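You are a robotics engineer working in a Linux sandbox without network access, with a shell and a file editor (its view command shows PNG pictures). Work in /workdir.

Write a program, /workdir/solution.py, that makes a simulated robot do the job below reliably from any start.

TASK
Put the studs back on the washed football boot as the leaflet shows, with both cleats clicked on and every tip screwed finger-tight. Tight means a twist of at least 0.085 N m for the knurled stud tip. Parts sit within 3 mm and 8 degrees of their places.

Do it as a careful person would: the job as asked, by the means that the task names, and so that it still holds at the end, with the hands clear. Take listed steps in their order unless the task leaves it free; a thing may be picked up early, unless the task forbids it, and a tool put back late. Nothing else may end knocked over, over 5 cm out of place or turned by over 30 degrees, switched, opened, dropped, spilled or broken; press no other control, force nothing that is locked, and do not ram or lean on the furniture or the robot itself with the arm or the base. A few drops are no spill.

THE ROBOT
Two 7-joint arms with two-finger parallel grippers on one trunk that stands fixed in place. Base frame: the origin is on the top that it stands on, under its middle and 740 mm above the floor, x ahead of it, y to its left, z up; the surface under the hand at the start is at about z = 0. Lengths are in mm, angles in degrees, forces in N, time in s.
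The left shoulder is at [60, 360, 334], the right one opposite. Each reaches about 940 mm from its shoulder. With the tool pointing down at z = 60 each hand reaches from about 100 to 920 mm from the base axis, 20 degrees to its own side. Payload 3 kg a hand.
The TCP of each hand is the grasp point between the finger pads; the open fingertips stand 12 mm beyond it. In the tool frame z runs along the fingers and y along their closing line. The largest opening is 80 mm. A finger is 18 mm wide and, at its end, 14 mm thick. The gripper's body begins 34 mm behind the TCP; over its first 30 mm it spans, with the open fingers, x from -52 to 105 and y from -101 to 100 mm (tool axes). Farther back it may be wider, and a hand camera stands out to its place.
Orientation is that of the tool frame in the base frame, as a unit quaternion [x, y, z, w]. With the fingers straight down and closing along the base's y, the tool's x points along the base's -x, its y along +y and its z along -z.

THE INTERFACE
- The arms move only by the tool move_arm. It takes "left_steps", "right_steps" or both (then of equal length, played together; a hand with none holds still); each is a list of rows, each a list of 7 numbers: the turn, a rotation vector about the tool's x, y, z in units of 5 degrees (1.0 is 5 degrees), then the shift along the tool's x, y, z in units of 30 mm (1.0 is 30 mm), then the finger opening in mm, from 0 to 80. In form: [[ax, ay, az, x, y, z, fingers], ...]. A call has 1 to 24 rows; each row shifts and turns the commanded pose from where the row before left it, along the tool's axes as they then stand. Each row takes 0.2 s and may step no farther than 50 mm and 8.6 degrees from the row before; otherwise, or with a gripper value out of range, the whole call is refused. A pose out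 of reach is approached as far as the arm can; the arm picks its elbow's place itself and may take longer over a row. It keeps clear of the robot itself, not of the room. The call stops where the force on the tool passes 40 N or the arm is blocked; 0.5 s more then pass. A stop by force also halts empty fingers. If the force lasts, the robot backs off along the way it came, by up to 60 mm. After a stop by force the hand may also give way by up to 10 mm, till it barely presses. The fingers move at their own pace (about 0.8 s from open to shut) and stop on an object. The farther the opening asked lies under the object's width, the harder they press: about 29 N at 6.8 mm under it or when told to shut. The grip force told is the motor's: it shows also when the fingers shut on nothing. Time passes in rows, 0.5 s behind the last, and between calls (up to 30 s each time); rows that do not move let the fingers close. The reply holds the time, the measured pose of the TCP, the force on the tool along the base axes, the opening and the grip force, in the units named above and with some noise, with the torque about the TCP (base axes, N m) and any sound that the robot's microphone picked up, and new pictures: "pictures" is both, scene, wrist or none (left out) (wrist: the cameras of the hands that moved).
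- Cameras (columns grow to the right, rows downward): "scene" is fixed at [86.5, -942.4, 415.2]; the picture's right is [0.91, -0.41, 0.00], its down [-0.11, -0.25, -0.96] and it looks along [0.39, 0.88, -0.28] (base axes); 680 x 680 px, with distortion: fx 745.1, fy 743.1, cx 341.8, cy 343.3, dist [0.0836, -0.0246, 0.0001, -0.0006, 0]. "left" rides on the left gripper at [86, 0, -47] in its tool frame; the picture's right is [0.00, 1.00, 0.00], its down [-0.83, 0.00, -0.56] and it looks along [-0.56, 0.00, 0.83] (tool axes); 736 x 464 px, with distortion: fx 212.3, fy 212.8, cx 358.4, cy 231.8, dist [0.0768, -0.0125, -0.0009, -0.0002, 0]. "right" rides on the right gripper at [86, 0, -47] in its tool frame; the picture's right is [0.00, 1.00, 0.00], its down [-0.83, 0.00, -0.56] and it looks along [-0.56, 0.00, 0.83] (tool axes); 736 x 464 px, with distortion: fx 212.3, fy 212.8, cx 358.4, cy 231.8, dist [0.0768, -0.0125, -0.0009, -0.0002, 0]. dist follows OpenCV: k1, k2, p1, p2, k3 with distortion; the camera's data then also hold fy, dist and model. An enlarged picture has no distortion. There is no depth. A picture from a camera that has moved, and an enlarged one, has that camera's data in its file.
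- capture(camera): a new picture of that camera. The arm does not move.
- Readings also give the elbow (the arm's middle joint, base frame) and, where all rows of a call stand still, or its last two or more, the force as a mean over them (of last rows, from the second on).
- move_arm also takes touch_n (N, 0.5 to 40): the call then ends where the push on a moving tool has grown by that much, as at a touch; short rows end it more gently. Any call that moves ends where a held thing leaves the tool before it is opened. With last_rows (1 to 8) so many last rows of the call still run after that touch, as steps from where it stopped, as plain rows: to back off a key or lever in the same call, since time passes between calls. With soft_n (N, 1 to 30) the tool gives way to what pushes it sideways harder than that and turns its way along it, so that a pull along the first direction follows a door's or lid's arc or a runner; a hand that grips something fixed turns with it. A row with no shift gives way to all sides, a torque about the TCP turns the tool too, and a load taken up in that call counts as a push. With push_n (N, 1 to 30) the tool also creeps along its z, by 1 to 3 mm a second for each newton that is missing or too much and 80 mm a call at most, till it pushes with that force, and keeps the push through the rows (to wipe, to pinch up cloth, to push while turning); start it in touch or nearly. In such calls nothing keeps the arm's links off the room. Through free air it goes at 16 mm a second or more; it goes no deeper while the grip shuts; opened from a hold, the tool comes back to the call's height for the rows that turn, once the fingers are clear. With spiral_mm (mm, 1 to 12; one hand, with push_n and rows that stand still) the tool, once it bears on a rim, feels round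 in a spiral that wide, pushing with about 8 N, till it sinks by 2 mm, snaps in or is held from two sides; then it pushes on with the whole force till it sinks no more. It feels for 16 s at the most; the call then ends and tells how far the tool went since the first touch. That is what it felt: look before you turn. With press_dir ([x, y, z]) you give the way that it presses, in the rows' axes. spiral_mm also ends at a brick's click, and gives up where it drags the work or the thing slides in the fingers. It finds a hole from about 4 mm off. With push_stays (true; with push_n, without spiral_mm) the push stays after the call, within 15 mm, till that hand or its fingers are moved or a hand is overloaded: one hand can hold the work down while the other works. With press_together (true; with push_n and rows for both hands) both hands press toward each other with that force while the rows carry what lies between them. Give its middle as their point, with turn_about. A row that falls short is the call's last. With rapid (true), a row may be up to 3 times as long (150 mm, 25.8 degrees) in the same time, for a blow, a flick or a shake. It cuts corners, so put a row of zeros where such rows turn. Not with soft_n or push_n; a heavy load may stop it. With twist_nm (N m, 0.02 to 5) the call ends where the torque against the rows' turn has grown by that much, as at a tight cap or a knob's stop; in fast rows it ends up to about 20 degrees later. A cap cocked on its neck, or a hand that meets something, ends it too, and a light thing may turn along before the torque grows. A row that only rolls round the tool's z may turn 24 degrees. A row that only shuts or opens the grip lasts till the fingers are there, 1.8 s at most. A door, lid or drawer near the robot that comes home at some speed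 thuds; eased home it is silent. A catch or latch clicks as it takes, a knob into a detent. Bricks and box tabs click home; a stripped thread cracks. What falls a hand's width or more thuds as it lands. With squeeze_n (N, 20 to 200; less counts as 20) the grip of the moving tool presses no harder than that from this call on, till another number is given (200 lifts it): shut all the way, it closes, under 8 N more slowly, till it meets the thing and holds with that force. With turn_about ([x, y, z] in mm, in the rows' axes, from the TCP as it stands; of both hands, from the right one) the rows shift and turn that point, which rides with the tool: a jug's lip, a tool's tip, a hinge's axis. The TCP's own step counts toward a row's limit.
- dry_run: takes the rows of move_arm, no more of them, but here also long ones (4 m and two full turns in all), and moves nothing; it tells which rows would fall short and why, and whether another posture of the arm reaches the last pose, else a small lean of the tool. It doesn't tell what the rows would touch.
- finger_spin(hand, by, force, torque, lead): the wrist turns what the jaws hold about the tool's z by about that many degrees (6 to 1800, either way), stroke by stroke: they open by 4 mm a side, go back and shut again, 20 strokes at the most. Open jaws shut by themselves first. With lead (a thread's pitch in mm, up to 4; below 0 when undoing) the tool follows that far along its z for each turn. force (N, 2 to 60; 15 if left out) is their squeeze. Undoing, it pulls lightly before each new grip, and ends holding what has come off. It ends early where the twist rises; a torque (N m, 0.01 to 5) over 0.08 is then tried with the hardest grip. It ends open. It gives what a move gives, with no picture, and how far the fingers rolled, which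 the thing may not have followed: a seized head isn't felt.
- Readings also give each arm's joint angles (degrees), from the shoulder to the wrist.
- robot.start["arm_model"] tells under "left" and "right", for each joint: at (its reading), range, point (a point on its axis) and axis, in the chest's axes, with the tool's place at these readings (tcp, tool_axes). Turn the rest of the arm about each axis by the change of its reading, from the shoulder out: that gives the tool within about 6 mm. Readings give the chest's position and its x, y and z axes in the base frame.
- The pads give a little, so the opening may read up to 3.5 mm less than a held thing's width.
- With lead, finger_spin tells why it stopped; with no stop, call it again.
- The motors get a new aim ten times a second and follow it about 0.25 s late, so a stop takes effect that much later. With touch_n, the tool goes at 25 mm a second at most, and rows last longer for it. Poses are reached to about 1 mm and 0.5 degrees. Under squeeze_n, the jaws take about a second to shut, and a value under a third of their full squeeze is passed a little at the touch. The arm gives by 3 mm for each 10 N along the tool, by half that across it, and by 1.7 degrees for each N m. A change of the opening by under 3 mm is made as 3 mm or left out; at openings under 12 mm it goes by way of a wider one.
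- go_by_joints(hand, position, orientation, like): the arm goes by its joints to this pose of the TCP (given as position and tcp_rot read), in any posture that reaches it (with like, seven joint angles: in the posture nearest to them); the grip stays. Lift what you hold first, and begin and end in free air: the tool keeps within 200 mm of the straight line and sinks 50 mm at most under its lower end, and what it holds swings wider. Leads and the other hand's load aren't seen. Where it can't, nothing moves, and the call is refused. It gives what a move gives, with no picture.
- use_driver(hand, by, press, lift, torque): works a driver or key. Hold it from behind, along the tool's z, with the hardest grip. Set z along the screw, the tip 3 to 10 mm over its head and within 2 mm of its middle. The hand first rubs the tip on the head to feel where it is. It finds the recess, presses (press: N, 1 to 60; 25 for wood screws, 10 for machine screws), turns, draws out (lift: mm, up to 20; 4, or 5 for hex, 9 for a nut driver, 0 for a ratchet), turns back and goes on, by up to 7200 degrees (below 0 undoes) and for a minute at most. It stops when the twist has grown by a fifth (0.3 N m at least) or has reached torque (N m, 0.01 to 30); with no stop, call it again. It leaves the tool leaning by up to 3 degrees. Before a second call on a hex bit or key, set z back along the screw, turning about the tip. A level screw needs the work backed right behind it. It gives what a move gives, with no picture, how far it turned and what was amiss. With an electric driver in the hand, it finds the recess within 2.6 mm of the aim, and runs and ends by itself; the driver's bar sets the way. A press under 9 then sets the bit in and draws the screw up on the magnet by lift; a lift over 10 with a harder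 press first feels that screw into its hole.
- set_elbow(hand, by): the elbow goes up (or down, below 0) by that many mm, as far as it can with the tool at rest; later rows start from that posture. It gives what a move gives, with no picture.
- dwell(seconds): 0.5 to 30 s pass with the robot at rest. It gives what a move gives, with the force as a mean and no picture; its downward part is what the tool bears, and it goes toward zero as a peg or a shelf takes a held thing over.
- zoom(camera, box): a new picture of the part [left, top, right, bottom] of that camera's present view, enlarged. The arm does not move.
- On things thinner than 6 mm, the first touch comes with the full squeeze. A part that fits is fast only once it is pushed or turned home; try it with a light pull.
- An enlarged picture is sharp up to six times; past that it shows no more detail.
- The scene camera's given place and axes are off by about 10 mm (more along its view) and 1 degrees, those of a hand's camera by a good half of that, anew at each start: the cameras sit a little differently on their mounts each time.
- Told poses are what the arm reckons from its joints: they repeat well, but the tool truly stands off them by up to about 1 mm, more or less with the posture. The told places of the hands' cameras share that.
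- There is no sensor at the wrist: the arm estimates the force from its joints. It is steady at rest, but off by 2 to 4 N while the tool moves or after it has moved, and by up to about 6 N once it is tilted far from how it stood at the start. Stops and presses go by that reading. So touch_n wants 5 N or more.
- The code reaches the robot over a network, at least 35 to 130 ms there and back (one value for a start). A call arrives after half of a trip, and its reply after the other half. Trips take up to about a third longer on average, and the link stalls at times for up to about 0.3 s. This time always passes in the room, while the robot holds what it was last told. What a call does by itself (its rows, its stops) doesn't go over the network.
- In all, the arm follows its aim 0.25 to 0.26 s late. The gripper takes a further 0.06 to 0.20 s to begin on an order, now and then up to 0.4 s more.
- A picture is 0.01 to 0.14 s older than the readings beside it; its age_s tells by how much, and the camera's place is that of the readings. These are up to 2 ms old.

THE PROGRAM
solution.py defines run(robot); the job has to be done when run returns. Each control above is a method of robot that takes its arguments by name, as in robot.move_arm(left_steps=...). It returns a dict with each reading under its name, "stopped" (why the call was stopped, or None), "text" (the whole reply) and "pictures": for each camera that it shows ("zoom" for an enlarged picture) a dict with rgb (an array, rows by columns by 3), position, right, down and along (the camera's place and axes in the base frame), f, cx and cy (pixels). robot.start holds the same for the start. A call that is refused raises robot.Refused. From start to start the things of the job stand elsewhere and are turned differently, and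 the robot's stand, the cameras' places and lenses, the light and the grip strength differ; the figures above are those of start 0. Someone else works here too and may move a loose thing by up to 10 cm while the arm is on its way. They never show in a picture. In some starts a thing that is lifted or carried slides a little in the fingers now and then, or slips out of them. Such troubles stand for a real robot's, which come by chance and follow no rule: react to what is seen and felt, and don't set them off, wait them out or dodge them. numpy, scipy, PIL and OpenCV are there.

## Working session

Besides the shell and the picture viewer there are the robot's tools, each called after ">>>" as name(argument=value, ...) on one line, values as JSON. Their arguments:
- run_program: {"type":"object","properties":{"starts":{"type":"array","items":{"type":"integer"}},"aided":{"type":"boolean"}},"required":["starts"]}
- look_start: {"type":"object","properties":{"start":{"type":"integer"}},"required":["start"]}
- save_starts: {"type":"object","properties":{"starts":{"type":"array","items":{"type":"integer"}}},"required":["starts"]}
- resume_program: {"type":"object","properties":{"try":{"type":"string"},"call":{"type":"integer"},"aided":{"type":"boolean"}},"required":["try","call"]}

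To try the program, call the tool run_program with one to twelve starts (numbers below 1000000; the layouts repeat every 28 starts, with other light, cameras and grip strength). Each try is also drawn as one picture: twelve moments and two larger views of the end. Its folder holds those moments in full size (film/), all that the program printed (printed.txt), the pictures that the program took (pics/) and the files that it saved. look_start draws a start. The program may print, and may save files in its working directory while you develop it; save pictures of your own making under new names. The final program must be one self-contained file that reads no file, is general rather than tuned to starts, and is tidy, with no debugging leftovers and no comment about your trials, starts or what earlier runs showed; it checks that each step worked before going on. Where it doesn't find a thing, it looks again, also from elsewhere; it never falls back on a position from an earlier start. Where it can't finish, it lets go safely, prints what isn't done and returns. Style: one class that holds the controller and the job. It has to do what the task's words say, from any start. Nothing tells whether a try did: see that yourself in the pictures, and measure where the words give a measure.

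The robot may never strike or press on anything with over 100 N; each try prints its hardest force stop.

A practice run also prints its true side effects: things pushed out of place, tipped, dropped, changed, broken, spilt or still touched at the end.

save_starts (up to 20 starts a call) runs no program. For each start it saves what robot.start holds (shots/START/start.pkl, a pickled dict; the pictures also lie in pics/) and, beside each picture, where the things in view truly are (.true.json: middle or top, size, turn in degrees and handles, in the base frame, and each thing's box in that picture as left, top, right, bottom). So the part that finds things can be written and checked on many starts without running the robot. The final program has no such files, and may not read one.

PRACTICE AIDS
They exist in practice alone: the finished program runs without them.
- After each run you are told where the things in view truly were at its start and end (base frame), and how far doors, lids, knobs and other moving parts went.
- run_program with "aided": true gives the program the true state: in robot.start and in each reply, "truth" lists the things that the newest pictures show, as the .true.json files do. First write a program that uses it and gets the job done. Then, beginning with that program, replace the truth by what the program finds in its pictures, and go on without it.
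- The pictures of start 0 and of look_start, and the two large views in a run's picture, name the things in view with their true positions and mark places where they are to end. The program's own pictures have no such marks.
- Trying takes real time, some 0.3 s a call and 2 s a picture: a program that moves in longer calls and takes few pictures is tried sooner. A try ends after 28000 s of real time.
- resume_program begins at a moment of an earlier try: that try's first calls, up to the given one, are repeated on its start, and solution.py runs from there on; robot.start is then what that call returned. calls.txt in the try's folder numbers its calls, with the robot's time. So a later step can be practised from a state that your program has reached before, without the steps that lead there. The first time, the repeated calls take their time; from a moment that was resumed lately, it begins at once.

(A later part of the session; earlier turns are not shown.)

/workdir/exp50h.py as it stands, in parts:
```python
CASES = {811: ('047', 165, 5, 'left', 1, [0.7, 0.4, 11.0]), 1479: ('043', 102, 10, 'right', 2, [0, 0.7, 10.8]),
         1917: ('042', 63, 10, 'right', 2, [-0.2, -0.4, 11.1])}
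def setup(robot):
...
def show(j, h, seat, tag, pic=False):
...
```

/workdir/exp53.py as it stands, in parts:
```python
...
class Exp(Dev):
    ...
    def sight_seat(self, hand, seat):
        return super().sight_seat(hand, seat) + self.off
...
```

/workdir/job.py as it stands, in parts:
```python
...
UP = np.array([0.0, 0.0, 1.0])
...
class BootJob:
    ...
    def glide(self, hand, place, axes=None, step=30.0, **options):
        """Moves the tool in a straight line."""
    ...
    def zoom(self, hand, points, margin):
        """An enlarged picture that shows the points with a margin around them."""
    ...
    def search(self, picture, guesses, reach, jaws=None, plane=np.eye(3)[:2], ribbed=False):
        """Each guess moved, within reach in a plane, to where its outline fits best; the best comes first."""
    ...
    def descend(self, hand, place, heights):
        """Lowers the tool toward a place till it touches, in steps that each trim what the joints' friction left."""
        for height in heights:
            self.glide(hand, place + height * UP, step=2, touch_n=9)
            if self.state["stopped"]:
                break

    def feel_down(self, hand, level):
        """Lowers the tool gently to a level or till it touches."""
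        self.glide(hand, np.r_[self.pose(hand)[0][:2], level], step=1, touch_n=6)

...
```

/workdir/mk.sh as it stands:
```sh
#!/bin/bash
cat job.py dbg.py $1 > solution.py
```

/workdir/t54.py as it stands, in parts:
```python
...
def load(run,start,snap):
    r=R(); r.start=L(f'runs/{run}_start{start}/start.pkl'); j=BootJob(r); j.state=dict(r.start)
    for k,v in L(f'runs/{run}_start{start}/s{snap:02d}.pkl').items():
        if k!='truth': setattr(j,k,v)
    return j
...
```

>>> run_program(starts=[2,3,4,5,7,9,12,13,15,17,19,21])

```text
start 2: the program ran to its end; ended at 1233 s after 738 calls; force stops 0; side effects: none; picture: runs/051_start2/film.png
truly, at the start (base frame, mm): orange stud collar middle [355.0, 288.0, 21.0], turned -110.0 degrees; orange stud collar middle [338.0, 240.0, 21.0], turned -110.0 degrees; white stud collar middle [321.0, 193.0, 20.0], turned -110.0 degrees; white stud collar middle [304.0, 146.0, 20.0], turned -110.0 degrees; white stud collar middle [402.0, 271.0, 20.0], turned -110.0 degrees; white stud collar middle [385.0, 224.0, 20.0], turned -110.0 degrees; blue cleat middle [236.0, 282.0, 7.0], turned -141.0 degrees; blue cleat middle [201.0, -29.0, 7.0], turned 14.0 degrees; knurled stud tip middle [378.0, -12.0, 8.0], turned -50.0 degrees; knurled stud tip middle [315.0, -468.0, 8.0], turned -54.0 degrees; knurled stud tip middle [385.0, -225.0, 8.0], turned 161.0 degrees; knurled stud tip middle [376.0, -254.0, 8.0], turned -84.0 degrees; knurled stud tip middle [434.0, -143.0, 8.0], turned -84.0 degrees; boot leaflet middle [513.0, -442.0, 133.0], turned -89.0 degrees; peg board middle [353.0, 208.0, 10.0], turned -110.0 degrees
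truly, at the end (base frame, mm): orange stud collar middle [355.0, 288.0, 21.0], turned -110.0 degrees; orange stud collar middle [338.0, 240.0, 21.0], turned -110.0 degrees; white stud collar middle [321.0, 193.0, 20.0], turned -110.0 degrees; white stud collar middle [304.0, 146.0, 20.0], turned -110.0 degrees; white stud collar middle [402.0, 271.0, 20.0], turned -110.0 degrees; white stud collar middle [385.0, 224.0, 20.0], turned -110.0 degrees; blue cleat middle [236.0, 282.0, 7.0], turned -141.0 degrees; blue cleat middle [201.0, -29.0, 7.0], turned 14.0 degrees; knurled stud tip middle [260.0, -150.0, 153.0], turned 26.0 degrees; knurled stud tip middle [262.0, -105.0, 154.0], turned 17.0 degrees; knurled stud tip middle [271.0, -9.0, 157.0], turned -151.0 degrees; knurled stud tip middle [318.0, -151.0, 153.0], turned 119.0 degrees; knurled stud tip middle [318.0, -106.0, 154.0], turned -25.0 degrees; knurled stud tip middle [313.0, -10.0, 157.0], turned -28.0 degrees
All studs are on the boot.

start 3: the program ran to its end; ended at 986 s after 608 calls; force stops 1, the hardest at 40 N; side effects: none; picture: runs/051_start3/film.png
truly, at the start (base frame, mm): orange stud collar middle [191.0, 258.0, 21.0], turned -73.0 degrees; orange stud collar middle [206.0, 210.0, 21.0], turned -73.0 degrees; white stud collar middle [220.0, 162.0, 20.0], turned -73.0 degrees; white stud collar middle [234.0, 114.0, 20.0], turned -73.0 degrees; white stud collar middle [239.0, 272.0, 20.0], turned -73.0 degrees; white stud collar middle [253.0, 224.0, 20.0], turned -73.0 degrees; blue cleat middle [395.0, 384.0, 7.0], turned 84.0 degrees; blue cleat middle [286.0, 368.0, 7.0], turned -138.0 degrees; knurled stud tip middle [200.0, -234.0, 8.0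], turned 45.0 degrees; knurled stud tip middle [265.0, -282.0, 8.0], turned 125.0 degrees; knurled stud tip middle [416.0, -315.0, 8.0], turned -31.0 degrees; knurled stud tip middle [211.0, -179.0, 8.0], turned -155.0 degrees; knurled stud tip middle [323.0, -412.0, 8.0], turned -171.0 degrees; knurled stud tip middle [422.0, -201.0, 8.0], turned 144.0 degrees; boot leaflet middle [627.0, -247.0, 133.0], turned -94.0 degrees; football boot middle [290.0, -50.0, 96.0], turned -90.0 degrees
truly, at the end (base frame, mm): orange stud collar middle [191.0, 258.0, 21.0], turned -73.0 degrees; orange stud collar middle [206.0, 210.0, 21.0], turned -73.0 degrees; white stud collar middle [220.0, 162.0, 20.0], turned -73.0 degrees; white stud collar middle [234.0, 114.0, 20.0], turned -73.0 degrees; white stud collar middle [239.0, 272.0, 20.0], turned -73.0 degrees; white stud collar middle [253.0, 224.0, 20.0], turned -73.0 degrees; blue cleat middle [395.0, 384.0, 7.0], turned 84.0 degrees; blue cleat middle [286.0, 368.0, 7.0], turned -138.0 degrees; knurled stud tip middle [264.0, -55.0, 154.0], turned 10.0 degrees; knurled stud tip middle [274.0, 40.0, 157.0], turned 172.0 degrees; knurled stud tip middle [316.0, 39.0, 157.0], turned 9.0 degrees; knurled stud tip middle [319.0, -102.0, 153.0], turned 5.0 degrees; knurled stud tip middle [261.0, -100.0, 153.0], turned 146.0 degrees; knurled stud tip middle [320.0, -57.0, 154.0], turned 70.0 degrees
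All studs are on the boot.

start 4: the program ran to its end; ended at 845 s after 534 calls; force stops 1, the hardest at 40 N; side effects: none; picture: runs/051_start4/film.png
truly, at the start (base frame, mm): orange stud collar middle [344.0, 413.0, 21.0], turned -101.0 degrees; orange stud collar middle [335.0, 364.0, 21.0], turned -101.0 degrees; white stud collar middle [325.0, 315.0, 20.0], turned -101.0 degrees; white stud collar middle [316.0, 266.0, 20.0], turned -101.0 degrees; white stud collar middle [393.0, 404.0, 20.0], turned -101.0 degrees; white stud collar middle [384.0, 355.0, 20.0], turned -101.0 degrees; blue cleat middle [384.0, 145.0, 7.0], turned 138.0 degrees; blue cleat middle [357.0, -36.0, 7.0], turned -2.0 degrees; knurled stud tip middle [403.0, -317.0, 8.0], turned -173.0 degrees; knurled stud tip middle [410.0, 26.0, 8.0], turned -4.0 degrees; knurled stud tip middle [210.0, -208.0, 8.0], turned 131.0 degrees; knurled stud tip middle [360.0, -300.0, 8.0], turned -62.0 degrees; knurled stud tip middle [231.0, -91.0, 8.0], turned 142.0 degrees; knurled stud tip middle [426.0, -167.0, 8.0], turned 43.0 degrees; boot leaflet middle [595.0, -166.0, 133.0], turned -94.0 degrees; football boot middle [290.0, 50.0, 96.0], turned -90.0 degrees
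truly, at the end (base frame, mm): orange stud collar middle [344.0, 413.0, 21.0], turned -101.0 degrees; orange stud collar middle [335.0, 364.0, 21.0], turned -101.0 degrees; white stud collar middle [325.0, 315.0, 20.0], turned -101.0 degrees; white stud collar middle [316.0, 266.0, 20.0], turned -101.0 degrees; white stud collar middle [393.0, 404.0, 20.0], turned -101.0 degrees; white stud collar middle [384.0, 355.0, 20.0], turned -101.0 degrees; blue cleat middle [384.0, 145.0, 7.0], turned 138.0 degrees; blue cleat middle [357.0, -36.0, 7.0], turned -2.0 degrees; knurled stud tip middle [273.0, 141.0, 157.0], turned 93.0 degrees; knurled stud tip middle [318.0, -2.0, 154.0], turned -86.0 degrees; knurled stud tip middle [262.0, 45.0, 154.0], turned 123.0 degrees; knurled stud tip middle [315.0, 139.0, 157.0], turned -145.0 degrees; knurled stud tip middle [260.0, 1.0, 153.0], turned -68.0 degrees; knurled stud tip middle [318.0, 43.0, 154.0], turned 63.0 degrees
All studs are on the boot.

start 5: the program ran to its end; ended at 895 s after 579 calls; force stops 0; side effects: none; picture: runs/051_start5/film.png
truly, at the start (base frame, mm): orange stud collar middle [329.0, 247.0, 21.0], turned -74.0 degrees; orange stud collar middle [343.0, 198.0, 21.0], turned -74.0 degrees; white stud collar middle [356.0, 150.0, 20.0], turned -74.0 degrees; white stud collar middle [370.0, 102.0, 20.0], turned -74.0 degrees; white stud collar middle [378.0, 260.0, 20.0], turned -74.0 degrees; white stud collar middle [391.0, 212.0, 20.0], turned -74.0 degrees; blue cleat middle [166.0, 216.0, 7.0], turned 124.0 degrees; knurled stud tip middle [365.0, -183.0, 8.0], turned 125.0 degrees; knurled stud tip middle [376.0, -395.0, 8.0], turned 119.0 degrees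; knurled stud tip middle [183.0, -212.0, 8.0], turned -43.0 degrees; knurled stud tip middle [153.0, -53.0, 8.0], turned -51.0 degrees; knurled stud tip middle [167.0, -105.0, 8.0], turned 71.0 degrees; knurled stud tip middle [362.0, -361.0, 8.0], turned 12.0 degrees; boot leaflet middle [589.0, -287.0, 133.0], turned -91.0 degrees
truly, at the end (base frame, mm): orange stud collar middle [329.0, 247.0, 21.0], turned -74.0 degrees; orange stud collar middle [343.0, 198.0, 21.0], turned -74.0 degrees; white stud collar middle [356.0, 150.0, 20.0], turned -74.0 degrees; white stud collar middle [370.0, 102.0, 20.0], turned -74.0 degrees; white stud collar middle [378.0, 260.0, 20.0], turned -74.0 degrees; white stud collar middle [391.0, 212.0, 20.0], turned -74.0 degrees; blue cleat middle [166.0, 216.0, 7.0], turned 124.0 degrees; blue cleat middle [307.0, -51.0, 7.0], turned -97.0 degrees; knurled stud tip middle [210.0, -103.0, 153.0], turned -37.0 degrees; knurled stud tip middle [212.0, -58.0, 154.0], turned 24.0 degrees; knurled stud tip middle [262.0, 37.0, 158.0], turned 62.0 degrees; knurled stud tip middle [220.0, 38.0, 158.0], turned 134.0 degrees; knurled stud tip middle [268.0, -104.0, 154.0], turned -37.0 degrees; knurled stud tip middle [268.0, -59.0, 154.0], turned -171.0 degrees
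All studs are on the boot.

start 7: the program ran to its end; ended at 1727 s after 1064 calls; force stops 0; side effects: boot tip0 on the floor; picture: runs/051_start7/film.png
truly, at the start (base frame, mm): white stud collar middle [412.0, 380.0, 20.0], turned -83.0 degrees; white stud collar middle [419.0, 331.0, 20.0], turned -83.0 degrees; blue cleat middle [414.0, 25.0, 7.0], turned -27.0 degrees; blue cleat middle [372.0, 147.0, 7.0], turned -95.0 degrees; knurled stud tip middle [356.0, -307.0, 8.0], turned 119.0 degrees; knurled stud tip middle [219.0, -264.0, 8.0], turned -108.0 degrees; knurled stud tip middle [323.0, -79.0, 8.0], turned -109.0 degrees; knurled stud tip middle [383.0, -48.0, 8.0], turned 106.0 degrees; knurled stud tip middle [408.0, -173.0, 8.0], turned 99.0 degrees; knurled stud tip middle [209.0, -64.0, 8.0], turned 126.0 degrees; boot leaflet middle [583.0, -150.0, 133.0], turned -88.0 degrees
truly, at the end (base frame, mm): orange stud collar middle [363.0, 374.0, 21.0], turned -83.0 degrees; orange stud collar middle [369.0, 324.0, 21.0], turned -83.0 degrees; white stud collar middle [375.0, 275.0, 20.0], turned -83.0 degrees; white stud collar middle [381.0, 225.0, 20.0], turned -83.0 degrees; white stud collar middle [412.0, 380.0, 20.0], turned -83.0 degrees; white stud collar middle [419.0, 331.0, 20.0], turned -83.0 degrees; blue cleat middle [414.0, 25.0, 7.0], turned -27.0 degrees; blue cleat middle [372.0, 147.0, 7.0], turned -95.0 degrees; knurled stud tip middle [-136.0, 505.0, -733.0], turned -156.0 degrees; knurled stud tip middle [275.0, 143.0, 157.0], turned -78.0 degrees; knurled stud tip middle [264.0, 48.0, 154.0], turned 32.0 degrees; knurled stud tip middle [261.0, 3.0, 154.0], turned 31.0 degrees;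 knurled stud tip middle [317.0, 141.0, 157.0], turned 135.0 degrees; knurled stud tip middle [320.0, 45.0, 154.0], turned -149.0 degrees
Giving up: enough
Not fitted: tip

start 9: the program ran to its end; ended at 887 s after 586 calls; force stops 1, the hardest at 41 N; side effects: none; picture: runs/051_start9/film.png
truly, at the start (base frame, mm): orange stud collar middle [401.0, 350.0, 21.0], turned -111.0 degrees; orange stud collar middle [383.0, 304.0, 21.0], turned -111.0 degrees; white stud collar middle [365.0, 257.0, 20.0], turned -111.0 degrees; white stud collar middle [347.0, 210.0, 20.0], turned -111.0 degrees; white stud collar middle [448.0, 332.0, 20.0], turned -111.0 degrees; white stud collar middle [430.0, 286.0, 20.0], turned -111.0 degrees; blue cleat middle [211.0, 238.0, 7.0], turned -25.0 degrees; blue cleat middle [436.0, 99.0, 7.0], turned 29.0 degrees; knurled stud tip middle [223.0, -313.0, 8.0], turned 146.0 degrees; knurled stud tip middle [200.0, -164.0, 8.0], turned -103.0 degrees; knurled stud tip middle [384.0, -18.0, 8.0], turned 174.0 degrees; knurled stud tip middle [212.0, 161.0, 8.0], turned -97.0 degrees; knurled stud tip middle [355.0, -96.0, 8.0], turned -38.0 degrees; knurled stud tip middle [258.0, -338.0, 8.0], turned 133.0 degrees; football boot middle [290.0, 50.0, 96.0], turned -90.0 degrees
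truly, at the end (base frame, mm): orange stud collar middle [401.0, 350.0, 21.0], turned -111.0 degrees; orange stud collar middle [383.0, 304.0, 21.0], turned -111.0 degrees; white stud collar middle [366.0, 258.0, 20.0], turned -113.0 degrees; white stud collar middle [346.0, 210.0, 20.0], turned -110.0 degrees; white stud collar middle [448.0, 332.0, 20.0], turned -111.0 degrees; white stud collar middle [430.0, 286.0, 20.0], turned -111.0 degrees; blue cleat middle [211.0, 238.0, 7.0], turned -25.0 degrees; blue cleat middle [436.0, 99.0, 7.0], turned 29.0 degrees; knurled stud tip middle [263.0, 45.0, 154.0], turned 136.0 degrees; knurled stud tip middle [319.0, 44.0, 154.0], turned -21.0 degrees; knurled stud tip middle [262.0, 0.0, 154.0], turned 173.0 degrees; knurled stud tip middle [320.0, -1.0, 154.0], turned -162.0 degrees; knurled stud tip middle [358.0, 245.0, 17.0], turned -90.0 degrees; knurled stud tip middle [314.0, 140.0, 158.0], turned 175.0 degrees
All studs are on the boot.

start 12: the program ran to its end; ended at 1521 s after 863 calls; force stops 0; side effects: none; picture: runs/051_start12/film.png
truly, at the start (base frame, mm): orange stud collar middle [377.0, 448.0, 21.0], turned -113.0 degrees; orange stud collar middle [358.0, 402.0, 21.0], turned -113.0 degrees; white stud collar middle [339.0, 356.0, 20.0], turned -113.0 degrees; white stud collar middle [320.0, 309.0, 20.0], turned -113.0 degrees; white stud collar middle [423.0, 429.0, 20.0], turned -113.0 degrees; white stud collar middle [404.0, 383.0, 20.0], turned -113.0 degrees; blue cleat middle [376.0, 210.0, 7.0], turned 13.0 degrees; blue cleat middle [277.0, -35.0, 7.0], turned -73.0 degrees; knurled stud tip middle [331.0, 222.0, 8.0], turned -128.0 degrees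; knurled stud tip middle [210.0, -60.0, 8.0], turned -60.0 degrees; knurled stud tip middle [346.0, -5.0, 8.0], turned -90.0 degrees; knurled stud tip middle [162.0, -246.0, 8.0], turned -97.0 degrees; knurled stud tip middle [361.0, 127.0, 8.0], turned -163.0 degrees; knurled stud tip middle [226.0, -290.0, 8.0], turned 158.0 degrees; football boot middle [240.0, 100.0, 96.0], turned -90.0 degrees; boot leaflet middle [587.0, -119.0, 133.0], turned -93.0 degrees
truly, at the end (base frame, mm): orange stud collar middle [377.0, 448.0, 21.0], turned -113.0 degrees; orange stud collar middle [358.0, 402.0, 21.0], turned -113.0 degrees; white stud collar middle [339.0, 356.0, 20.0], turned -113.0 degrees; white stud collar middle [320.0, 309.0, 20.0], turned -113.0 degrees; white stud collar middle [423.0, 429.0, 20.0], turned -113.0 degrees; white stud collar middle [404.0, 383.0, 20.0], turned -113.0 degrees; blue cleat middle [376.0, 210.0, 7.0], turned 13.0 degrees; blue cleat middle [277.0, -35.0, 7.0], turned -73.0 degrees; knurled stud tip middle [211.0, 48.0, 153.0], turned 15.0 degrees; knurled stud tip middle [221.0, 189.0, 158.0], turned -145.0 degrees; knurled stud tip middle [213.0, 93.0, 154.0], turned -69.0 degrees; knurled stud tip middle [263.0, 188.0, 158.0], turned 25.0 degrees; knurled stud tip middle [269.0, 92.0, 154.0], turned -154.0 degrees
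All studs are on the boot.

start 13: the program ran to its end; ended at 1209 s after 747 calls; force stops 0; side effects: none; picture: runs/051_start13/film.png
truly, at the start (base frame, mm): orange stud collar middle [236.0, 268.0, 21.0], turned -59.0 degrees; orange stud collar middle [262.0, 225.0, 21.0], turned -59.0 degrees; white stud collar middle [287.0, 182.0, 20.0], turned -59.0 degrees; blue cleat middle [443.0, 62.0, 7.0], turned 127.0 degrees; knurled stud tip middle [226.0, -116.0, 8.0], turned -168.0 degrees; knurled stud tip middle [298.0, -301.0, 8.0], turned -87.0 degrees; knurled stud tip middle [239.0, -181.0, 8.0], turned 125.0 degrees; knurled stud tip middle [386.0, -118.0, 8.0], turned 150.0 degrees; knurled stud tip middle [224.0, -262.0, 8.0], turned -88.0 degrees; knurled stud tip middle [257.0, -335.0, 8.0], turned 136.0 degrees; boot leaflet middle [577.0, -222.0, 133.0], turned -84.0 degrees; football boot middle [290.0, -50.0, 96.0], turned -90.0 degrees; drilled block middle [354.0, -288.0, 9.0], turned -72.0 degrees
truly, at the end (base frame, mm): orange stud collar middle [236.0, 268.0, 21.0], turned -59.0 degrees; orange stud collar middle [262.0, 225.0, 21.0], turned -59.0 degrees; white stud collar middle [287.0, 182.0, 20.0], turned -59.0 degrees; white stud collar middle [313.0, 139.0, 20.0], turned -59.0 degrees; white stud collar middle [279.0, 294.0, 20.0], turned -59.0 degrees; white stud collar middle [305.0, 251.0, 20.0], turned -59.0 degrees; blue cleat middle [443.0, 62.0, 7.0], turned 127.0 degrees; blue cleat middle [273.0, 362.0, 7.0], turned -62.0 degrees; knurled stud tip middle [274.0, 39.0, 158.0], turned 121.0 degrees; knurled stud tip middle [320.0, -58.0, 154.0], turned 64.0 degrees; knurled stud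 tip middle [319.0, -103.0, 153.0], turned -14.0 degrees; knurled stud tip middle [261.0, -101.0, 153.0], turned 87.0 degrees; knurled stud tip middle [264.0, -56.0, 154.0], turned -129.0 degrees; knurled stud tip middle [315.0, 38.0, 157.0], turned 149.0 degrees
All studs are on the boot.

start 15: the program ran to its end; ended at 1083 s after 671 calls; force stops 1, the hardest at 40 N; side effects: none; picture: runs/051_start15/film.png
truly, at the start (base frame, mm): orange stud collar middle [349.0, 300.0, 21.0], turned -80.0 degrees; orange stud collar middle [358.0, 250.0, 21.0], turned -80.0 degrees; white stud collar middle [366.0, 201.0, 20.0], turned -80.0 degrees; white stud collar middle [374.0, 152.0, 20.0], turned -80.0 degrees; white stud collar middle [399.0, 308.0, 20.0], turned -80.0 degrees; white stud collar middle [407.0, 259.0, 20.0], turned -80.0 degrees; blue cleat middle [252.0, 356.0, 7.0], turned -28.0 degrees; blue cleat middle [232.0, 306.0, 7.0], turned -170.0 degrees; knurled stud tip middle [385.0, -423.0, 8.0], turned -156.0 degrees; knurled stud tip middle [412.0, -44.0, 8.0], turned 21.0 degrees; knurled stud tip middle [338.0, -447.0, 8.0], turned -106.0 degrees; knurled stud tip middle [351.0, -389.0, 8.0], turned -170.0 degrees; football boot middle [290.0, -50.0, 96.0], turned -90.0 degrees; boot leaflet middle [653.0, -259.0, 133.0], turned -89.0 degrees
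truly, at the end (base frame, mm): orange stud collar middle [349.0, 300.0, 21.0], turned -80.0 degrees; orange stud collar middle [358.0, 250.0, 21.0], turned -80.0 degrees; white stud collar middle [366.0, 201.0, 20.0], turned -80.0 degrees; white stud collar middle [374.0, 152.0, 20.0], turned -80.0 degrees; white stud collar middle [399.0, 308.0, 20.0], turned -80.0 degrees; white stud collar middle [407.0, 259.0, 20.0], turned -80.0 degrees; blue cleat middle [252.0, 356.0, 7.0], turned -28.0 degrees; blue cleat middle [232.0, 306.0, 7.0], turned -170.0 degrees; knurled stud tip middle [271.0, 39.0, 158.0], turned -110.0 degrees; knurled stud tip middle [260.0, -102.0, 153.0], turned 16.0 degrees; knurled stud tip middle [318.0, -58.0, 154.0], turned -54.0 degrees; knurled stud tip middle [313.0, 38.0, 157.0], turned -75.0 degrees; knurled stud tip middle [318.0, -103.0, 153.0], turned -94.0 degrees; knurled stud tip middle [262.0, -57.0, 154.0], turned 138.0 degrees
All studs are on the boot.

start 17: the program ran to its end; ended at 855 s after 560 calls; force stops 0; side effects: none; picture: runs/051_start17/film.png
truly, at the start (base frame, mm): orange stud collar middle [299.0, 323.0, 21.0], turned -107.0 degrees; orange stud collar middle [284.0, 276.0, 21.0], turned -107.0 degrees; white stud collar middle [269.0, 228.0, 20.0], turned -107.0 degrees; white stud collar middle [254.0, 180.0, 20.0], turned -107.0 degrees; white stud collar middle [347.0, 308.0, 20.0], turned -107.0 degrees; white stud collar middle [332.0, 260.0, 20.0], turned -107.0 degrees; blue cleat middle [219.0, 30.0, 7.0], turned -74.0 degrees; blue cleat middle [427.0, -83.0, 7.0], turned -38.0 degrees; knurled stud tip middle [297.0, -413.0, 8.0], turned 52.0 degrees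; knurled stud tip middle [235.0, -332.0, 8.0], turned 131.0 degrees; knurled stud tip middle [357.0, -1.0, 8.0], turned 41.0 degrees; knurled stud tip middle [386.0, -152.0, 8.0], turned 149.0 degrees; knurled stud tip middle [429.0, -169.0, 8.0], turned 124.0 degrees; boot leaflet middle [620.0, -238.0, 133.0], turned -103.0 degrees; football boot middle [290.0, -50.0, 96.0], turned -90.0 degrees; drilled block middle [353.0, -342.0, 9.0], turned -111.0 degrees
truly, at the end (base frame, mm): orange stud collar middle [299.0, 323.0, 21.0], turned -107.0 degrees; orange stud collar middle [284.0, 276.0, 21.0], turned -107.0 degrees; white stud collar middle [269.0, 228.0, 20.0], turned -107.0 degrees; white stud collar middle [254.0, 180.0, 20.0], turned -107.0 degrees; white stud collar middle [347.0, 308.0, 20.0], turned -107.0 degrees; white stud collar middle [332.0, 260.0, 20.0], turned -107.0 degrees; blue cleat middle [219.0, 30.0, 7.0], turned -74.0 degrees; blue cleat middle [427.0, -83.0, 7.0], turned -38.0 degrees; knurled stud tip middle [262.0, -56.0, 154.0], turned -16.0 degrees; knurled stud tip middle [318.0, -59.0, 154.0], turned -41.0 degrees; knurled stud tip middle [273.0, 39.0, 158.0], turned 139.0 degrees; knurled stud tip middle [317.0, -104.0, 154.0], turned -4.0 degrees; knurled stud tip middle [259.0, -101.0, 153.0], turned 20.0 degrees; knurled stud tip middle [315.0, 38.0, 157.0], turned -64.0 degrees
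All studs are on the boot.

start 19: the program ran to its end; ended at 815 s after 557 calls; force stops 1, the hardest at 40 N; side effects: none; picture: runs/051_start19/film.png
truly, at the start (base frame, mm): orange stud collar middle [373.0, 385.0, 21.0], turned -112.0 degrees; orange stud collar middle [354.0, 338.0, 21.0], turned -112.0 degrees; white stud collar middle [335.0, 292.0, 20.0], turned -112.0 degrees; white stud collar middle [317.0, 246.0, 20.0], turned -112.0 degrees; white stud collar middle [419.0, 366.0, 20.0], turned -112.0 degrees; white stud collar middle [400.0, 320.0, 20.0], turned -112.0 degrees; blue cleat middle [203.0, 7.0, 7.0], turned 28.0 degrees; blue cleat middle [229.0, 269.0, 7.0], turned -14.0 degrees; knurled stud tip middle [342.0, -319.0, 8.0], turned 168.0 degrees; knurled stud tip middle [368.0, -53.0, 8.0], turned 86.0 degrees; knurled stud tip middle [207.0, -141.0, 8.0], turned 20.0 degrees; knurled stud tip middle [392.0, 21.0, 8.0], turned -24.0 degrees; knurled stud tip middle [395.0, 64.0, 8.0], turned -155.0 degrees; knurled stud tip middle [265.0, -305.0, 8.0], turned 171.0 degrees; football boot middle [290.0, 50.0, 96.0], turned -90.0 degrees; boot leaflet middle [542.0, -258.0, 133.0], turned -79.0 degrees
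truly, at the end (base frame, mm): orange stud collar middle [373.0, 385.0, 21.0], turned -112.0 degrees; orange stud collar middle [354.0, 338.0, 21.0], turned -112.0 degrees; white stud collar middle [335.0, 292.0, 20.0], turned -112.0 degrees; white stud collar middle [317.0, 246.0, 20.0], turned -112.0 degrees; white stud collar middle [419.0, 366.0, 20.0], turned -112.0 degrees; white stud collar middle [400.0, 320.0, 20.0], turned -112.0 degrees; blue cleat middle [203.0, 7.0, 7.0], turned 28.0 degrees; blue cleat middle [229.0, 269.0, 7.0], turned -14.0 degrees; knurled stud tip middle [272.0, 138.0, 158.0], turned -177.0 degrees; knurled stud tip middle [318.0, 41.0, 154.0], turned -116.0 degrees; knurled stud tip middle [262.0, 43.0, 154.0], turned 174.0 degrees; knurled stud tip middle [260.0, -2.0, 153.0], turned 157.0 degrees; knurled stud tip middle [318.0, -4.0, 153.0], turned -86.0 degrees; knurled stud tip middle [314.0, 137.0, 158.0], turned 126.0 degrees
All studs are on the boot.

start 21: the program ran to its end; ended at 1002 s after 658 calls; force stops 0; side effects: none; picture: runs/051_start21/film.png
truly, at the start (base frame, mm): orange stud collar middle [380.0, 406.0, 21.0], turned -88.0 degrees; orange stud collar middle [381.0, 356.0, 21.0], turned -88.0 degrees; white stud collar middle [383.0, 306.0, 20.0], turned -88.0 degrees; white stud collar middle [384.0, 256.0, 20.0], turned -88.0 degrees; white stud collar middle [430.0, 407.0, 20.0], turned -88.0 degrees; white stud collar middle [431.0, 357.0, 20.0], turned -88.0 degrees; blue cleat middle [423.0, 517.0, 7.0], turned 6.0 degrees; knurled stud tip middle [406.0, 189.0, 8.0], turned 38.0 degrees; knurled stud tip middle [413.0, 113.0, 8.0], turned 29.0 degrees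; boot leaflet middle [541.0, -180.0, 133.0], turned -86.0 degrees; peg board middle [407.0, 332.0, 10.0], turned -88.0 degrees; football boot middle [290.0, 150.0, 96.0], turned -90.0 degrees
truly, at the end (base frame, mm): orange stud collar middle [380.0, 406.0, 21.0], turned -88.0 degrees; orange stud collar middle [381.0, 356.0, 21.0], turned -88.0 degrees; white stud collar middle [383.0, 306.0, 20.0], turned -88.0 degrees; white stud collar middle [384.0, 256.0, 20.0], turned -88.0 degrees; white stud collar middle [430.0, 407.0, 20.0], turned -88.0 degrees; white stud collar middle [431.0, 357.0, 20.0], turned -88.0 degrees; blue cleat middle [423.0, 517.0, 7.0], turned 6.0 degrees; knurled stud tip middle [317.0, 98.0, 153.0], turned 37.0 degrees; knurled stud tip middle [273.0, 241.0, 157.0], turned 138.0 degrees; knurled stud tip middle [160.0, 39.0, 7.0], turned -64.0 degrees; knurled stud tip middle [259.0, 100.0, 153.0], turned -4.0 degrees; knurled stud tip middle [262.0, 145.0, 154.0], turned -177.0 degrees; knurled stud tip middle [315.0, 239.0, 157.0], turned -41.0 degrees
All studs are on the boot.
```

```bash
cd /workdir; for f in runs/051_start*/log.txt; do s=${f#runs/051_start}; s=${s%/log.txt}; grep -h "RES" $f | sed "s/^[0-9]* *RES /&/; s/^\([0-9]*\) *RES \(.\) /\2 s$s t\1 /"; done | sed 's/ *0\. \]/]/' | sort | cut -c1-150; grep -h "again\|40 N\|passed" runs/051_start*/log.txt | cut -c1-140 | head -30
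```

```text
A s12 t1326 l off[-1.8 -0.3] touch 0.7 rolled 2.4 F-0.9 w12.9 ex1.2
A s12 t363 r off[-1.4  1.1] touch -0.2 rolled 2.4 F-2.4 w12.9 ex1.1
A s13 t1205 l off[ 1.1 -1.4 -] touch 1.7 rolled 2.2 F0.9 w12.7 ex0.4
A s13 t611 l off[-1.1 -1.4] touch -2.3 rolled -1.6 F3.2 w12.4 ex1.0
A s15 t231 r off[ 1.7 -0.5 -] touch 0.4 rolled 1.2 F6.1 w12.8 ex1.1
A s15 t776 l off[ 0.1 -1.8 -] touch -0.5 rolled -0.5 F5.2 w12.8 ex1.1
A s17 t494 l off[ 1.5  1.  -] touch -0.3 rolled -0.2 F4.4 w12.8 ex1.0
A s17 t849 l off[ 1.7  0.5 -] touch 0.4 rolled 3.3 F-3.1 w12.5 ex0.7
A s19 t244 l off[-0.9  1.6] touch 0.1 rolled 1.2 F2.4 w12.7 ex1.0
A s19 t560 l off[ 1.7 -0.6 -] touch 0.5 rolled 0.9 F3.2 w12.7 ex0.7
A s2 t1228 l off[ 1.5  1.  -] touch 1.9 rolled 2.8 F4.7 w12.8 ex1.0
A s2 t650 l off[-0.5  1.7] touch 0.3 rolled 2.1 F2.3 w12.8 ex1.3
A s21 t572 l off[-1.   1.5] touch 0.2 rolled 0.4 F2.8 w12.7 ex1.3
A s21 t996 l off[ 1.1  1.4 -] touch 0.3 rolled 2.0 F1.4 w12.7 ex0.8
A s3 t540 l off[-0.1 -1.8] touch -0.4 rolled 0.4 F2.5 w12.7 ex1.2
A s3 t843 l off[-1.4 -1.2] touch -0.3 rolled 0.6 F3.9 w12.7 ex0.8
A s4 t461 l off[-1.7 -0.6] touch 0.6 rolled 2.1 F5.8 w12.6 ex1.1
A s4 t840 r off[-1.  -1.5] touch -0.3 rolled 0.9 F6.4 w12.6 ex1.1
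A s5 t457 l off[ 0.   1.8 -] touch -0.6 rolled -0.0 F4.3 w12.9 ex1.5
A s5 t738 r off[ 0.3  1.8 -] touch -0.1 rolled 0.1 F4.6 w12.6 ex0.2
A s7 t560 l off[ 1.8  0.1 -] touch -0.1 rolled 1.2 F7.1 w12.4 ex1.2
A s9 t414 l off[-1.5 -1.] touch -2.5 rolled -1.6 F3.4 w12.0 ex2.1
A s9 t738 l off[ 1.2  1.3 -] touch -0.9 rolled -0.3 F3.2 w12.7 ex1.3
B s12 t1514 l off[-1.6 -0.8] touch 0.3 rolled 1.5 F4.5 w12.9 ex1.1
B s12 t560 l off[-1.6 -0.8] touch -0.9 seek 0.0 0.1 rolled 1.2 F5.2 w12.9 ex2.1
B s13 t434 l off[ 0.6  1.7 -] touch -0.4 seek 0.7 1.3 rolled 2.0 F6.2 w12.7 ex1.2
B s13 t749 l off[-0.4 -1.8] touch -0.2 seek 0.1 0.1 rolled 0.5 F4.7 w12.7 ex0.8
B s15 t382 l off[ 0.3 -1.8 -] touch -0.1 seek 1.2 1.5 rolled 2.1 F4.0 w12.4 ex0.8
B s15 t918 l off[ 1.1 -1.4 -] touch 2.5 rolled 3.8 F4.4 w12.8 ex0.2
B s17 t254 l off[-1.8  0.2] touch -1.5 seek -1.1 -1.1 rolled -0.3 F4.9 w12.4 ex0.7
B s17 t621 l off[ 1.2 -1.4 -] touch 1.6 rolled 2.3 F1.9 w12.8 ex0.8
B s19 t336 l off[ 1.6 -0.8 -] touch -0.2 seek 0.6 0.9 rolled 1.6 F4.3 w12.7 ex0.9
B s19 t681 l off[ 0.  -1.8 -] touch 0.2 rolled 1.7 F-2.0 w12.7 ex0.5
B s2 t394 l off[ 1.5 -1.  -] touch -0.7 seek 0.3 1.0 rolled 2.2 F3.8 w12.8 ex1.6
B s2 t803 l off[-0.5  1.7] touch 0.2 rolled 0.8 F4.1 w12.8 ex1.2
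B s21 t302 r off[ 1.7 -0.4 -] touch 0.5 rolled 1.1 F4.6 w12.5 ex1.1
B s21 t698 l off[-1.7 -0.5] touch -0.6 seek -0.5 -0.4 rolled 1.4 F-1.2 w12.7 FELL2
B s3 t327 l off[-0.4  1.7] touch 0.3 rolled 1.2 F2.1 w12.3 ex1.2
B s3 t641 r off[ 0.4 -1.7 -] touch -0.1 seek 0.3 0.3 rolled 0.8 F3.5 w12.7 ex1.3
B s3 t979 l off[-0.8  1.6] touch 1.0 rolled 1.7 F1.8 w12.7 ex0.5
B s4 t279 l off[-1.5  1.] touch -0.8 seek 0.6 0.6 rolled 1.1 F5.0 w12.6 ex1.1
B s4 t555 r off[-1.3  1.3] touch 0.3 rolled 1.1 F2.8 w12.6 ex1.2
B s5 t573 r off[ 0.3  1.8 -] touch 0.8 rolled 2.3 F-0.4 w12.9 ex0.7
B s5 t886 l off[ 1.3 -1.3 -] touch 0.4 rolled 0.9 F6.3 w12.6 ex1.0
B s7 t321 l off[-0.8 -1.6] touch 1.2 rolled 2.0 F2.3 w12.7 ex1.0
B s7 t723 r off[ 1.4  1.1 -] touch -0.7 seek -0.9 -0.9 rolled 0.8 F2.9 w12.2 ex1.6
B s9 t259 l off[-0.1 -1.8] the tip has shifted in the fingers
B s9 t511 l off[-1.2  1.4] touch -2.4 seek -2.2 -2.3 rolled -1.1 F4.6 w12.5 ex2.1
B s9 t880 l off[-1.8  0.3] touch -1.6 seek -1.4 -1.5 rolled 0.2 F2.3 w12.7 ex1.5
C s12 t265 r off[ 1.5  1.1 -] touch 0.6 rolled 1.0 F4.1 w12.9 ex1.0
C s12 t924 l off[ 0.8 -1.6 -] touch -0.0 seek 0.9 1.0 rolled 2.0 F4.1 w12.9 ex1.4
C s13 t521 l off[ 1.8  0.2 -] touch -0.3 seek 0.7 0.7 rolled 1.3 F3.9 w12.7 ex1.2
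C s13 t980 l off[ 0.5  1.7 -] touch -1.4 seek -0.6 -0.6 rolled -0.1 F3.1 w12.4 ex1.0
C s15 t1077 l off[ 0.5 -1.7 -] touch 1.1 rolled 1.7 F2.9 w12.8 ex0.0
C s15 t508 l off[-0.  -1.8] touch -0.4 seek 0.6 0.6 rolled 1.6 F3.6 w12.8 ex0.8
C s17 t344 r off[-1.8  0.] touch -0.5 seek 1.0 1.0 rolled 1.4 F3.7 w12.8 ex1.6
C s17 t723 r off[-1.7  0.6] touch -1.3 seek -0.8 -0.8 rolled -0.2 F4.9 w12.6 ex1.2
C s19 t429 l off[ 0.2  1.8 -] touch -1.4 seek -1.1 -1.2 rolled -0.9 F-0.5 w12.4 ex1.1
C s19 t808 l off[ 1.4  1.1 -] touch 1.1 rolled 1.5 F0.2 w12.7 ex0.4
C s2 t1036 l off[-1.2  1.3] touch -0.6 seek -0.2 0.2 rolled 1.9 F1.3 w12.8 ex1.0
C s2 t494 l off[ 1.2 -1.3 -] touch -1.1 seek -0.7 -0.7 rolled 0.1 F1.6 w12.8 ex1.6
C s21 t434 r off[-1.1  1.4] touch -0.3 seek -0.2 -0.1 rolled 0.7 F2.9 w12.5 ex1.1
C s21 t854 l off[ 1.8  0.3 -] touch -0.2 seek 1.2 1.3 rolled 3.2 F1.1 w12.7 ex0.6
C s3 t426 r off[-1.5 -1.] touch -0.4 seek 0.6 0.5 rolled 1.0 F5.4 w12.7 ex1.2
C s3 t730 l off[-1.5 -1.1] the tip has shifted in the fingers
C s4 t367 l off[ 1.2  1.3 -] touch 0.4 rolled 1.0 F6.3 w12.6 ex0.9
C s4 t701 l off[ 1.3  1.2 -] touch -1.1 seek -0.7 -0.8 rolled -0.3 F7.9 w12.4 ex0.8
C s5 t368 l off[ 1.7  0.5 -] touch 2.8 rolled 3.7 F2.7 w12.9 ex1.2
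C s5 t656 l off[ 1.1 -1.4 -] touch 1.5 rolled 2.1 F3.8 w12.9 ex1.3
C s7 t1158 l off[ 0.9  1.6 -] touch -0.1 seek 0.2 0.2 rolled 0.8 F2.8 w12.7 ex1.0
C s7 t415 r off[ 1.5 -1.  -] touch -0.9 seek 0.2 0.2 rolled 0.8 F3.0 w12.4 ex1.6
C s9 t327 l off[ 0.9  1.5 -] touch -1.5 seek -1.4 -1.3 rolled -0.7 F5.4 w12.7 FELL1
C s9 t618 l off[-1.6 -0.8] touch -3.0 seek -2.0 -2.0 rolled -1.3 F3.7 w12.5 ex1.5
397  again the tip slipped out of the fingers
629  again the tip slipped out of the fingers
1021  again the tip slipped out of the fingers
461   ! move_arm [] stopped in row 4 (left hand): the force on the tool passed its limit at 40 N (the readings are from after the 
637   ! move_arm [] stopped in row 4 (left hand): the force on the tool passed its limit at 40 N (the readings are from after the 
226  again the right hand met something
851  again the tip slipped out of the fingers
585   ! move_arm [] stopped in row 3 (right hand): the force on the tool passed its limit at 40 N (the readings are from after the
730  again the tip has shifted in the fingers
322   ! move_arm [] stopped in row 3 (left hand): the force on the tool passed its limit at 40 N (the readings are from after the 
784  again the tip slipped out of the fingers
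868  again the tip slipped out of the fingers
1210  again the right arm was held up on its way
1221  again the tip slipped out of the fingers
1715  again no tip is to be found within reach
259  again the tip has shifted in the fingers
437  ! move_arm [] stopped in row 2 (left hand): the force on the tool passed its limit at 41 N (the readings are from after the 
```

```bash
cd /workdir
for s in 3 4 9 15 19; do grep -h -B3 -A2 "passed its limit" runs/051_start$s/log.txt | cut -c1-170; echo; done | head -50; grep -n -A22 "^1158" runs/051_start7/log.txt | cut -c1-220 | tail -22
cat exp50h.py > exp54.py; cat >> exp54.py <<'EOF'
def run(robot):
    CASES[770] = CASES.pop(811)
    j, h, seat, plan = setup(robot)
    show(j, h, seat, 'start')
    print('sight', j.sight_seat(h, seat))
    place = np.array([211.0, -60.2, 170.0])
    j.glide(h, place + 18 * UP); show(j, h, seat, '18')
    for k in (13, 9, 5.5, 3):
        j.descend(h, place, [k]); show(j, h, seat, k)
    j.feel_down(h, 160); show(j, h, seat, 'felt', True)
EOF
./mk.sh exp54.py
```

```text
578   check_grip right -> (tip [ 0.7 -0.5 11.3]  0.58) k0 w12.7  
578   sight_seat right [ 28.   -5.  146.4] -> [316.  -54.3 146.4] k0 w12.7  
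584     descend [-0.1  0.2 -2.7] 
585   ! move_arm [] stopped in row 3 (right hand): the force on the tool passed its limit at 40 N (the readings are from after the
586  offer right [ 28.   -5.  146.4] -> None p[315.6 -54.  167. ] F[-0.8 -1.   1.1] w12.7 g38.8 sunk-0.1 held[-0.  -0.5 11.3] 
641  excess right tip [ 28.   -5.  146.4] -> 1.3  

315   check_grip left -> (tip [-0.9  0.4 10.4]  0.57) k0 w12.6  
315   sight_seat left [ 21.  91. 150.] -> [310.2 143.5 150.2] k0 w12.6  
320     descend [-0.9  0.2 -3. ] 
322   ! move_arm [] stopped in row 3 (left hand): the force on the tool passed its limit at 40 N (the readings are from after the 
323  offer left [ 21.  91. 150.] -> None p[309.3 143.2 169.3] F[-1.4  1.4  3.7] w12.6 g41.3 sunk0.4 held[-0.5  0.4 10.4] 
367  excess left tip [ 21.  91. 150.] -> 0.9  

415  plan_fetch 4 <l [192   0   0   0   0] c1.5 (tip [ 225.  -312.7    8. ]  2.00)> 
429  examine left -> (tip [ 225.2 -312.2    8. ]  2.00) k0 w21.1  
436    descend [-0.2 -0.3 -0.3] 
437  ! move_arm [] stopped in row 2 (left hand): the force on the tool passed its limit at 41 N (the readings are from after the 
451   check_grip left -> (tip [-1.   0.5 11.7]  0.61) k0 w12.5  
451   sight_seat left [-28.   -5.  146.4] -> [262.4  45.7 146.1] k0 w12.5  

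454   check_grip left -> (tip [-0.1  0.6 10.7]  0.65) k0 w12.8  
454   sight_seat left [-28.   -5.  146.4] -> [262.  -54.5 146.6] k0 w12.8  
460     descend [ 0.4 -0.2 -2.5] 
461   ! move_arm [] stopped in row 4 (left hand): the force on the tool passed its limit at 40 N (the readings are from after the 
461  offer left [-28.   -5.  146.4] -> None p[261.2 -56.3 166.8] F[ 1.3 -2.1 -0.1] w12.8 g35.9 sunk-0.4 held[-0.5  0.6 10.7] 
508  excess left tip [-28.   -5.  146.4] -> 0.8  

631   check_grip left -> (tip [-1.6 -0.3 10. ]  0.65) k0 w12.7  
631   sight_seat left [-29.  -50.  146.4] -> [260.3  -0.2 146.6] k0 w12.7  
636     descend [-0.2 -0.2 -2.8] 
637   ! move_arm [] stopped in row 4 (left hand): the force on the tool passed its limit at 40 N (the readings are from after the 
637  offer left [-29.  -50.  146.4] -> None p[259.6  -1.1 165.7] F[-1.  -2.  -1.2] w12.7 g40.5 sunk0.2 held[-0.9 -0.3 10.2] 
681  excess left tip [-29.  -50.  146.4] -> 0.5  

109-1181  examine right -> (tip [ 325.5 -348.     6.8] [-0.59, -0.81, 0.0] 2.00) k0 w20.2  
110-1188    descend [-0.2  0.2 -0.8] 
111-1191   check_grip right -> (tip [ 0.8  0.6 10.3] [-0.96, -0.0, -0.28] 0.46) k0 w12.4  
112-1210   travel RAISED Trouble('the right arm was held up on its way') p[ 376.7 -182.7  114.7] F[ 2.1 -1.6 -2. ] w12.4 g43.3 [ -74.4   30.5   77.5  161.7  -88.4   12.9 -110.3]
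113-1210  put_aside RAISED Trouble('the right arm was held up on its way') p[ 376.7 -182.7  114.7] F[ 2.1 -1.6 -2. ] w12.4 g43.3
114-1210  again the right arm was held up on its way
115-1210   check_grip right -> (tip [ 1.7 -0.1 10.7] [-0.97, -0.0, -0.26] 0.53) k0 w12.4  
116-1221   travel RAISED Trouble('the tip slipped out of the fingers') p[138.8  97.5 211.3] F[1.2 0.9 1. ] w0.0 g31.9 [ 56.   -7.3  21.2 150.7  78.   31.1  14.9]
117-1221  put_aside RAISED Trouble('the tip slipped out of the fingers') p[138.8  97.5 211.3] F[1.2 0.9 1. ] w0.0 g31.9
118-1221  again the tip slipped out of the fingers
119-1224   ! go_by_joints ['heard: thud'] None
120-1225   ! go_by_joints ['heard: thud'] None
121-1238   examine right -> None k0 w0.0  
122-1249   examine left -> None k0 w0.0  
123-1249  survey [138.8  97.5 211.3] -> None {'peg board': '[397.4 302.1  97.2]', 'block': '[ 321.  -199.7   90. ]'} w[381 225]1.7 w[419 330]1.7 w[412 379]1.7 w[375 274]1.6 o[363 372]1.6 o[369 324]1.6 c[373 146]1.5 c[414
124-1308   examine left -> None k0 w0.0  
125-1317   examine right -> None k0 w0.0  
126-1321   examine right -> None k0 w0.0  
127-1331   examine left -> None k0 w0.0  
128-1342   examine right -> None k0 w0.0  
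129-1354   examine left -> None k0 w0.0  
130-1354  survey [[ 189.9   53.3] [ 359.9  303.3] [ 409.9   53.3] [ 359.9  -> None {'peg board': '[397.6 301.7  97.1]', 'block': '[ 321.5 -199.7   90. ]'} w[375 274]1.7 w[419 330]1.7 w[381 225]1.7 w[412 380]1.7 o[369 324
```

>>> resume_program(try="047_start165", call=458, aided=true)

```text
start 165: the program ran to its end; ended at 777 s after 15 calls; force stops 0; side effects: boot tip4 is still touched; picture: runs/052_start165/film.png
truly, at the start (base frame, mm): orange stud collar middle [145.0, 237.0, 21.0], turned -74.0 degrees; orange stud collar middle [159.0, 188.0, 21.0], turned -74.0 degrees; white stud collar middle [172.0, 140.0, 20.0], turned -74.0 degrees; white stud collar middle [186.0, 92.0, 20.0], turned -74.0 degrees; white stud collar middle [193.0, 250.0, 20.0], turned -74.0 degrees; white stud collar middle [207.0, 202.0, 20.0], turned -74.0 degrees; boot leaflet middle [511.0, -423.0, 133.0], turned -92.0 degrees
truly, at the end (base frame, mm): orange stud collar middle [214.0, -60.0, 149.0], turned -36.0 degrees; orange stud collar middle [172.0, -58.0, 149.0], turned -100.0 degrees; white stud collar middle [172.0, 140.0, 20.0], turned -74.0 degrees; white stud collar middle [186.0, 92.0, 20.0], turned -74.0 degrees; white stud collar middle [193.0, 250.0, 20.0], turned -74.0 degrees; white stud collar middle [207.0, 202.0, 20.0], turned -74.0 degrees; blue cleat middle [189.0, -177.0, 150.0], turned 63.0 degrees; blue cleat middle [184.0, -240.0, 150.0], turned 10.0 degrees; knurled stud tip middle [61.0, 121.0, 7.0], turned 24.0 degrees; knurled stud tip middle [277.0, -276.0, 8.0], turned 105.0 degrees; knurled stud tip middle [299.0, -533.0, 8.0], turned 123.0 degrees; knurled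 stud tip middle [211.0, -61.0, 160.0], turned 148.0 degrees; knurled stud tip middle [157.0, -492.0, 8.0], turned 37.0 degrees; football boot middle [190.0, -151.0, 96.0], turned -92.0 degrees; peg board middle [189.0, 171.0, 10.0], turned -74.0 degrees; drilled block middle [220.0, -400.0, 9.0], turned -90.0 degrees
start [212. -60. 208.] F [-0.8  0.7 -0.8] w 12.4 j7 57.0 tip ([212.0, -60.0, 198.0], 0, 148.0) boot ([190.0, -151.0, 96.0], -92.0)
sight [215.4 -59.6 149.8]
18 [211.7 -60.6 187.9] F [ 0.6  0.6 -1. ] w 12.4 j7 60.7 tip ([212.0, -61.0, 177.0], 0, 148.0) boot ([190.0, -151.0, 96.0], -92.0)
13 [210.8 -60.2 183.6] F [0.6 0.6 0.1] w 12.4 j7 61.6 tip ([211.0, -60.0, 173.0], 1, 148.0) boot ([190.0, -151.0, 96.0], -92.0)
9 [210.8 -60.6 178.6] F [ 0.5  0.1 -0.7] w 12.4 j7 63.1 tip ([211.0, -60.0, 168.0], 1, 148.0) boot ([190.0, -151.0, 96.0], -92.0)
5.5 [210.9 -59.6 175.9] F [ 0.9  0.4 -1.5] w 12.4 j7 63.7 tip ([211.0, -59.0, 166.0], 1, 148.0) boot ([190.0, -151.0, 96.0], -92.0)
3 [211.8 -60.4 173. ] F [ 1.4  0.3 -0.6] w 12.4 j7 65.3 tip ([211.0, -60.0, 163.0], 1, 148.0) boot ([190.0, -151.0, 96.0], -92.0)
felt [211.5 -60.9 170.5] F [ 0.2 -0.2 -0.2] w 12.4 j7 66.6 tip ([211.0, -61.0, 160.0], 1, 148.0) boot ([190.0, -151.0, 96.0], -92.0)
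```

```bash
cd /workdir; ls runs/052_start165/pics/ | head; python3 - <<'EOF'
import pickle,glob,cv2,numpy as np,json
p=pickle.load(open(glob.glob('runs/047_start165/k033_*.pkl')[0],'rb'))
print({k:p[k] for k in ('position','f','cx','cy','along')})
a=np.clip(p['rgb'].astype('f4'),0,255).astype('u1')[...,::-1]
f=sorted(glob.glob('runs/052_start165/pics/*zoom.png'))[0]; print(f, open(f[:-3]+'json').read()[:600])
b=cv2.imread(f)
cv2.imwrite('/tmp/a.png',cv2.resize(np.hstack([a,b]),None,fx=.75,fy=.75))
EOF
```

```text
506_zoom.json
506_zoom.png
507_left.json
507_left.png
508_zoom.json
508_zoom.png
510_left.json
510_left.png
512_left.json
512_left.png
{'position': array([124.9, -59.8, 254.5]), 'f': 1260.7, 'cx': 361.3, 'cy': 199.5, 'along': array([ 5.579e-01,  8.000e-04, -8.299e-01])}
runs/052_start165/pics/506_zoom.png {"position": [124.3, -60.0, 253.9], "right": [-0.0009, 1.0, -0.0002], "down": [0.8261, 0.0009, 0.5635], "along": [0.5635, 0.0004, -0.8261], "f": 1260.7, "cx": 361.3, "cy": 199.5, "age_s": 0.013}
```

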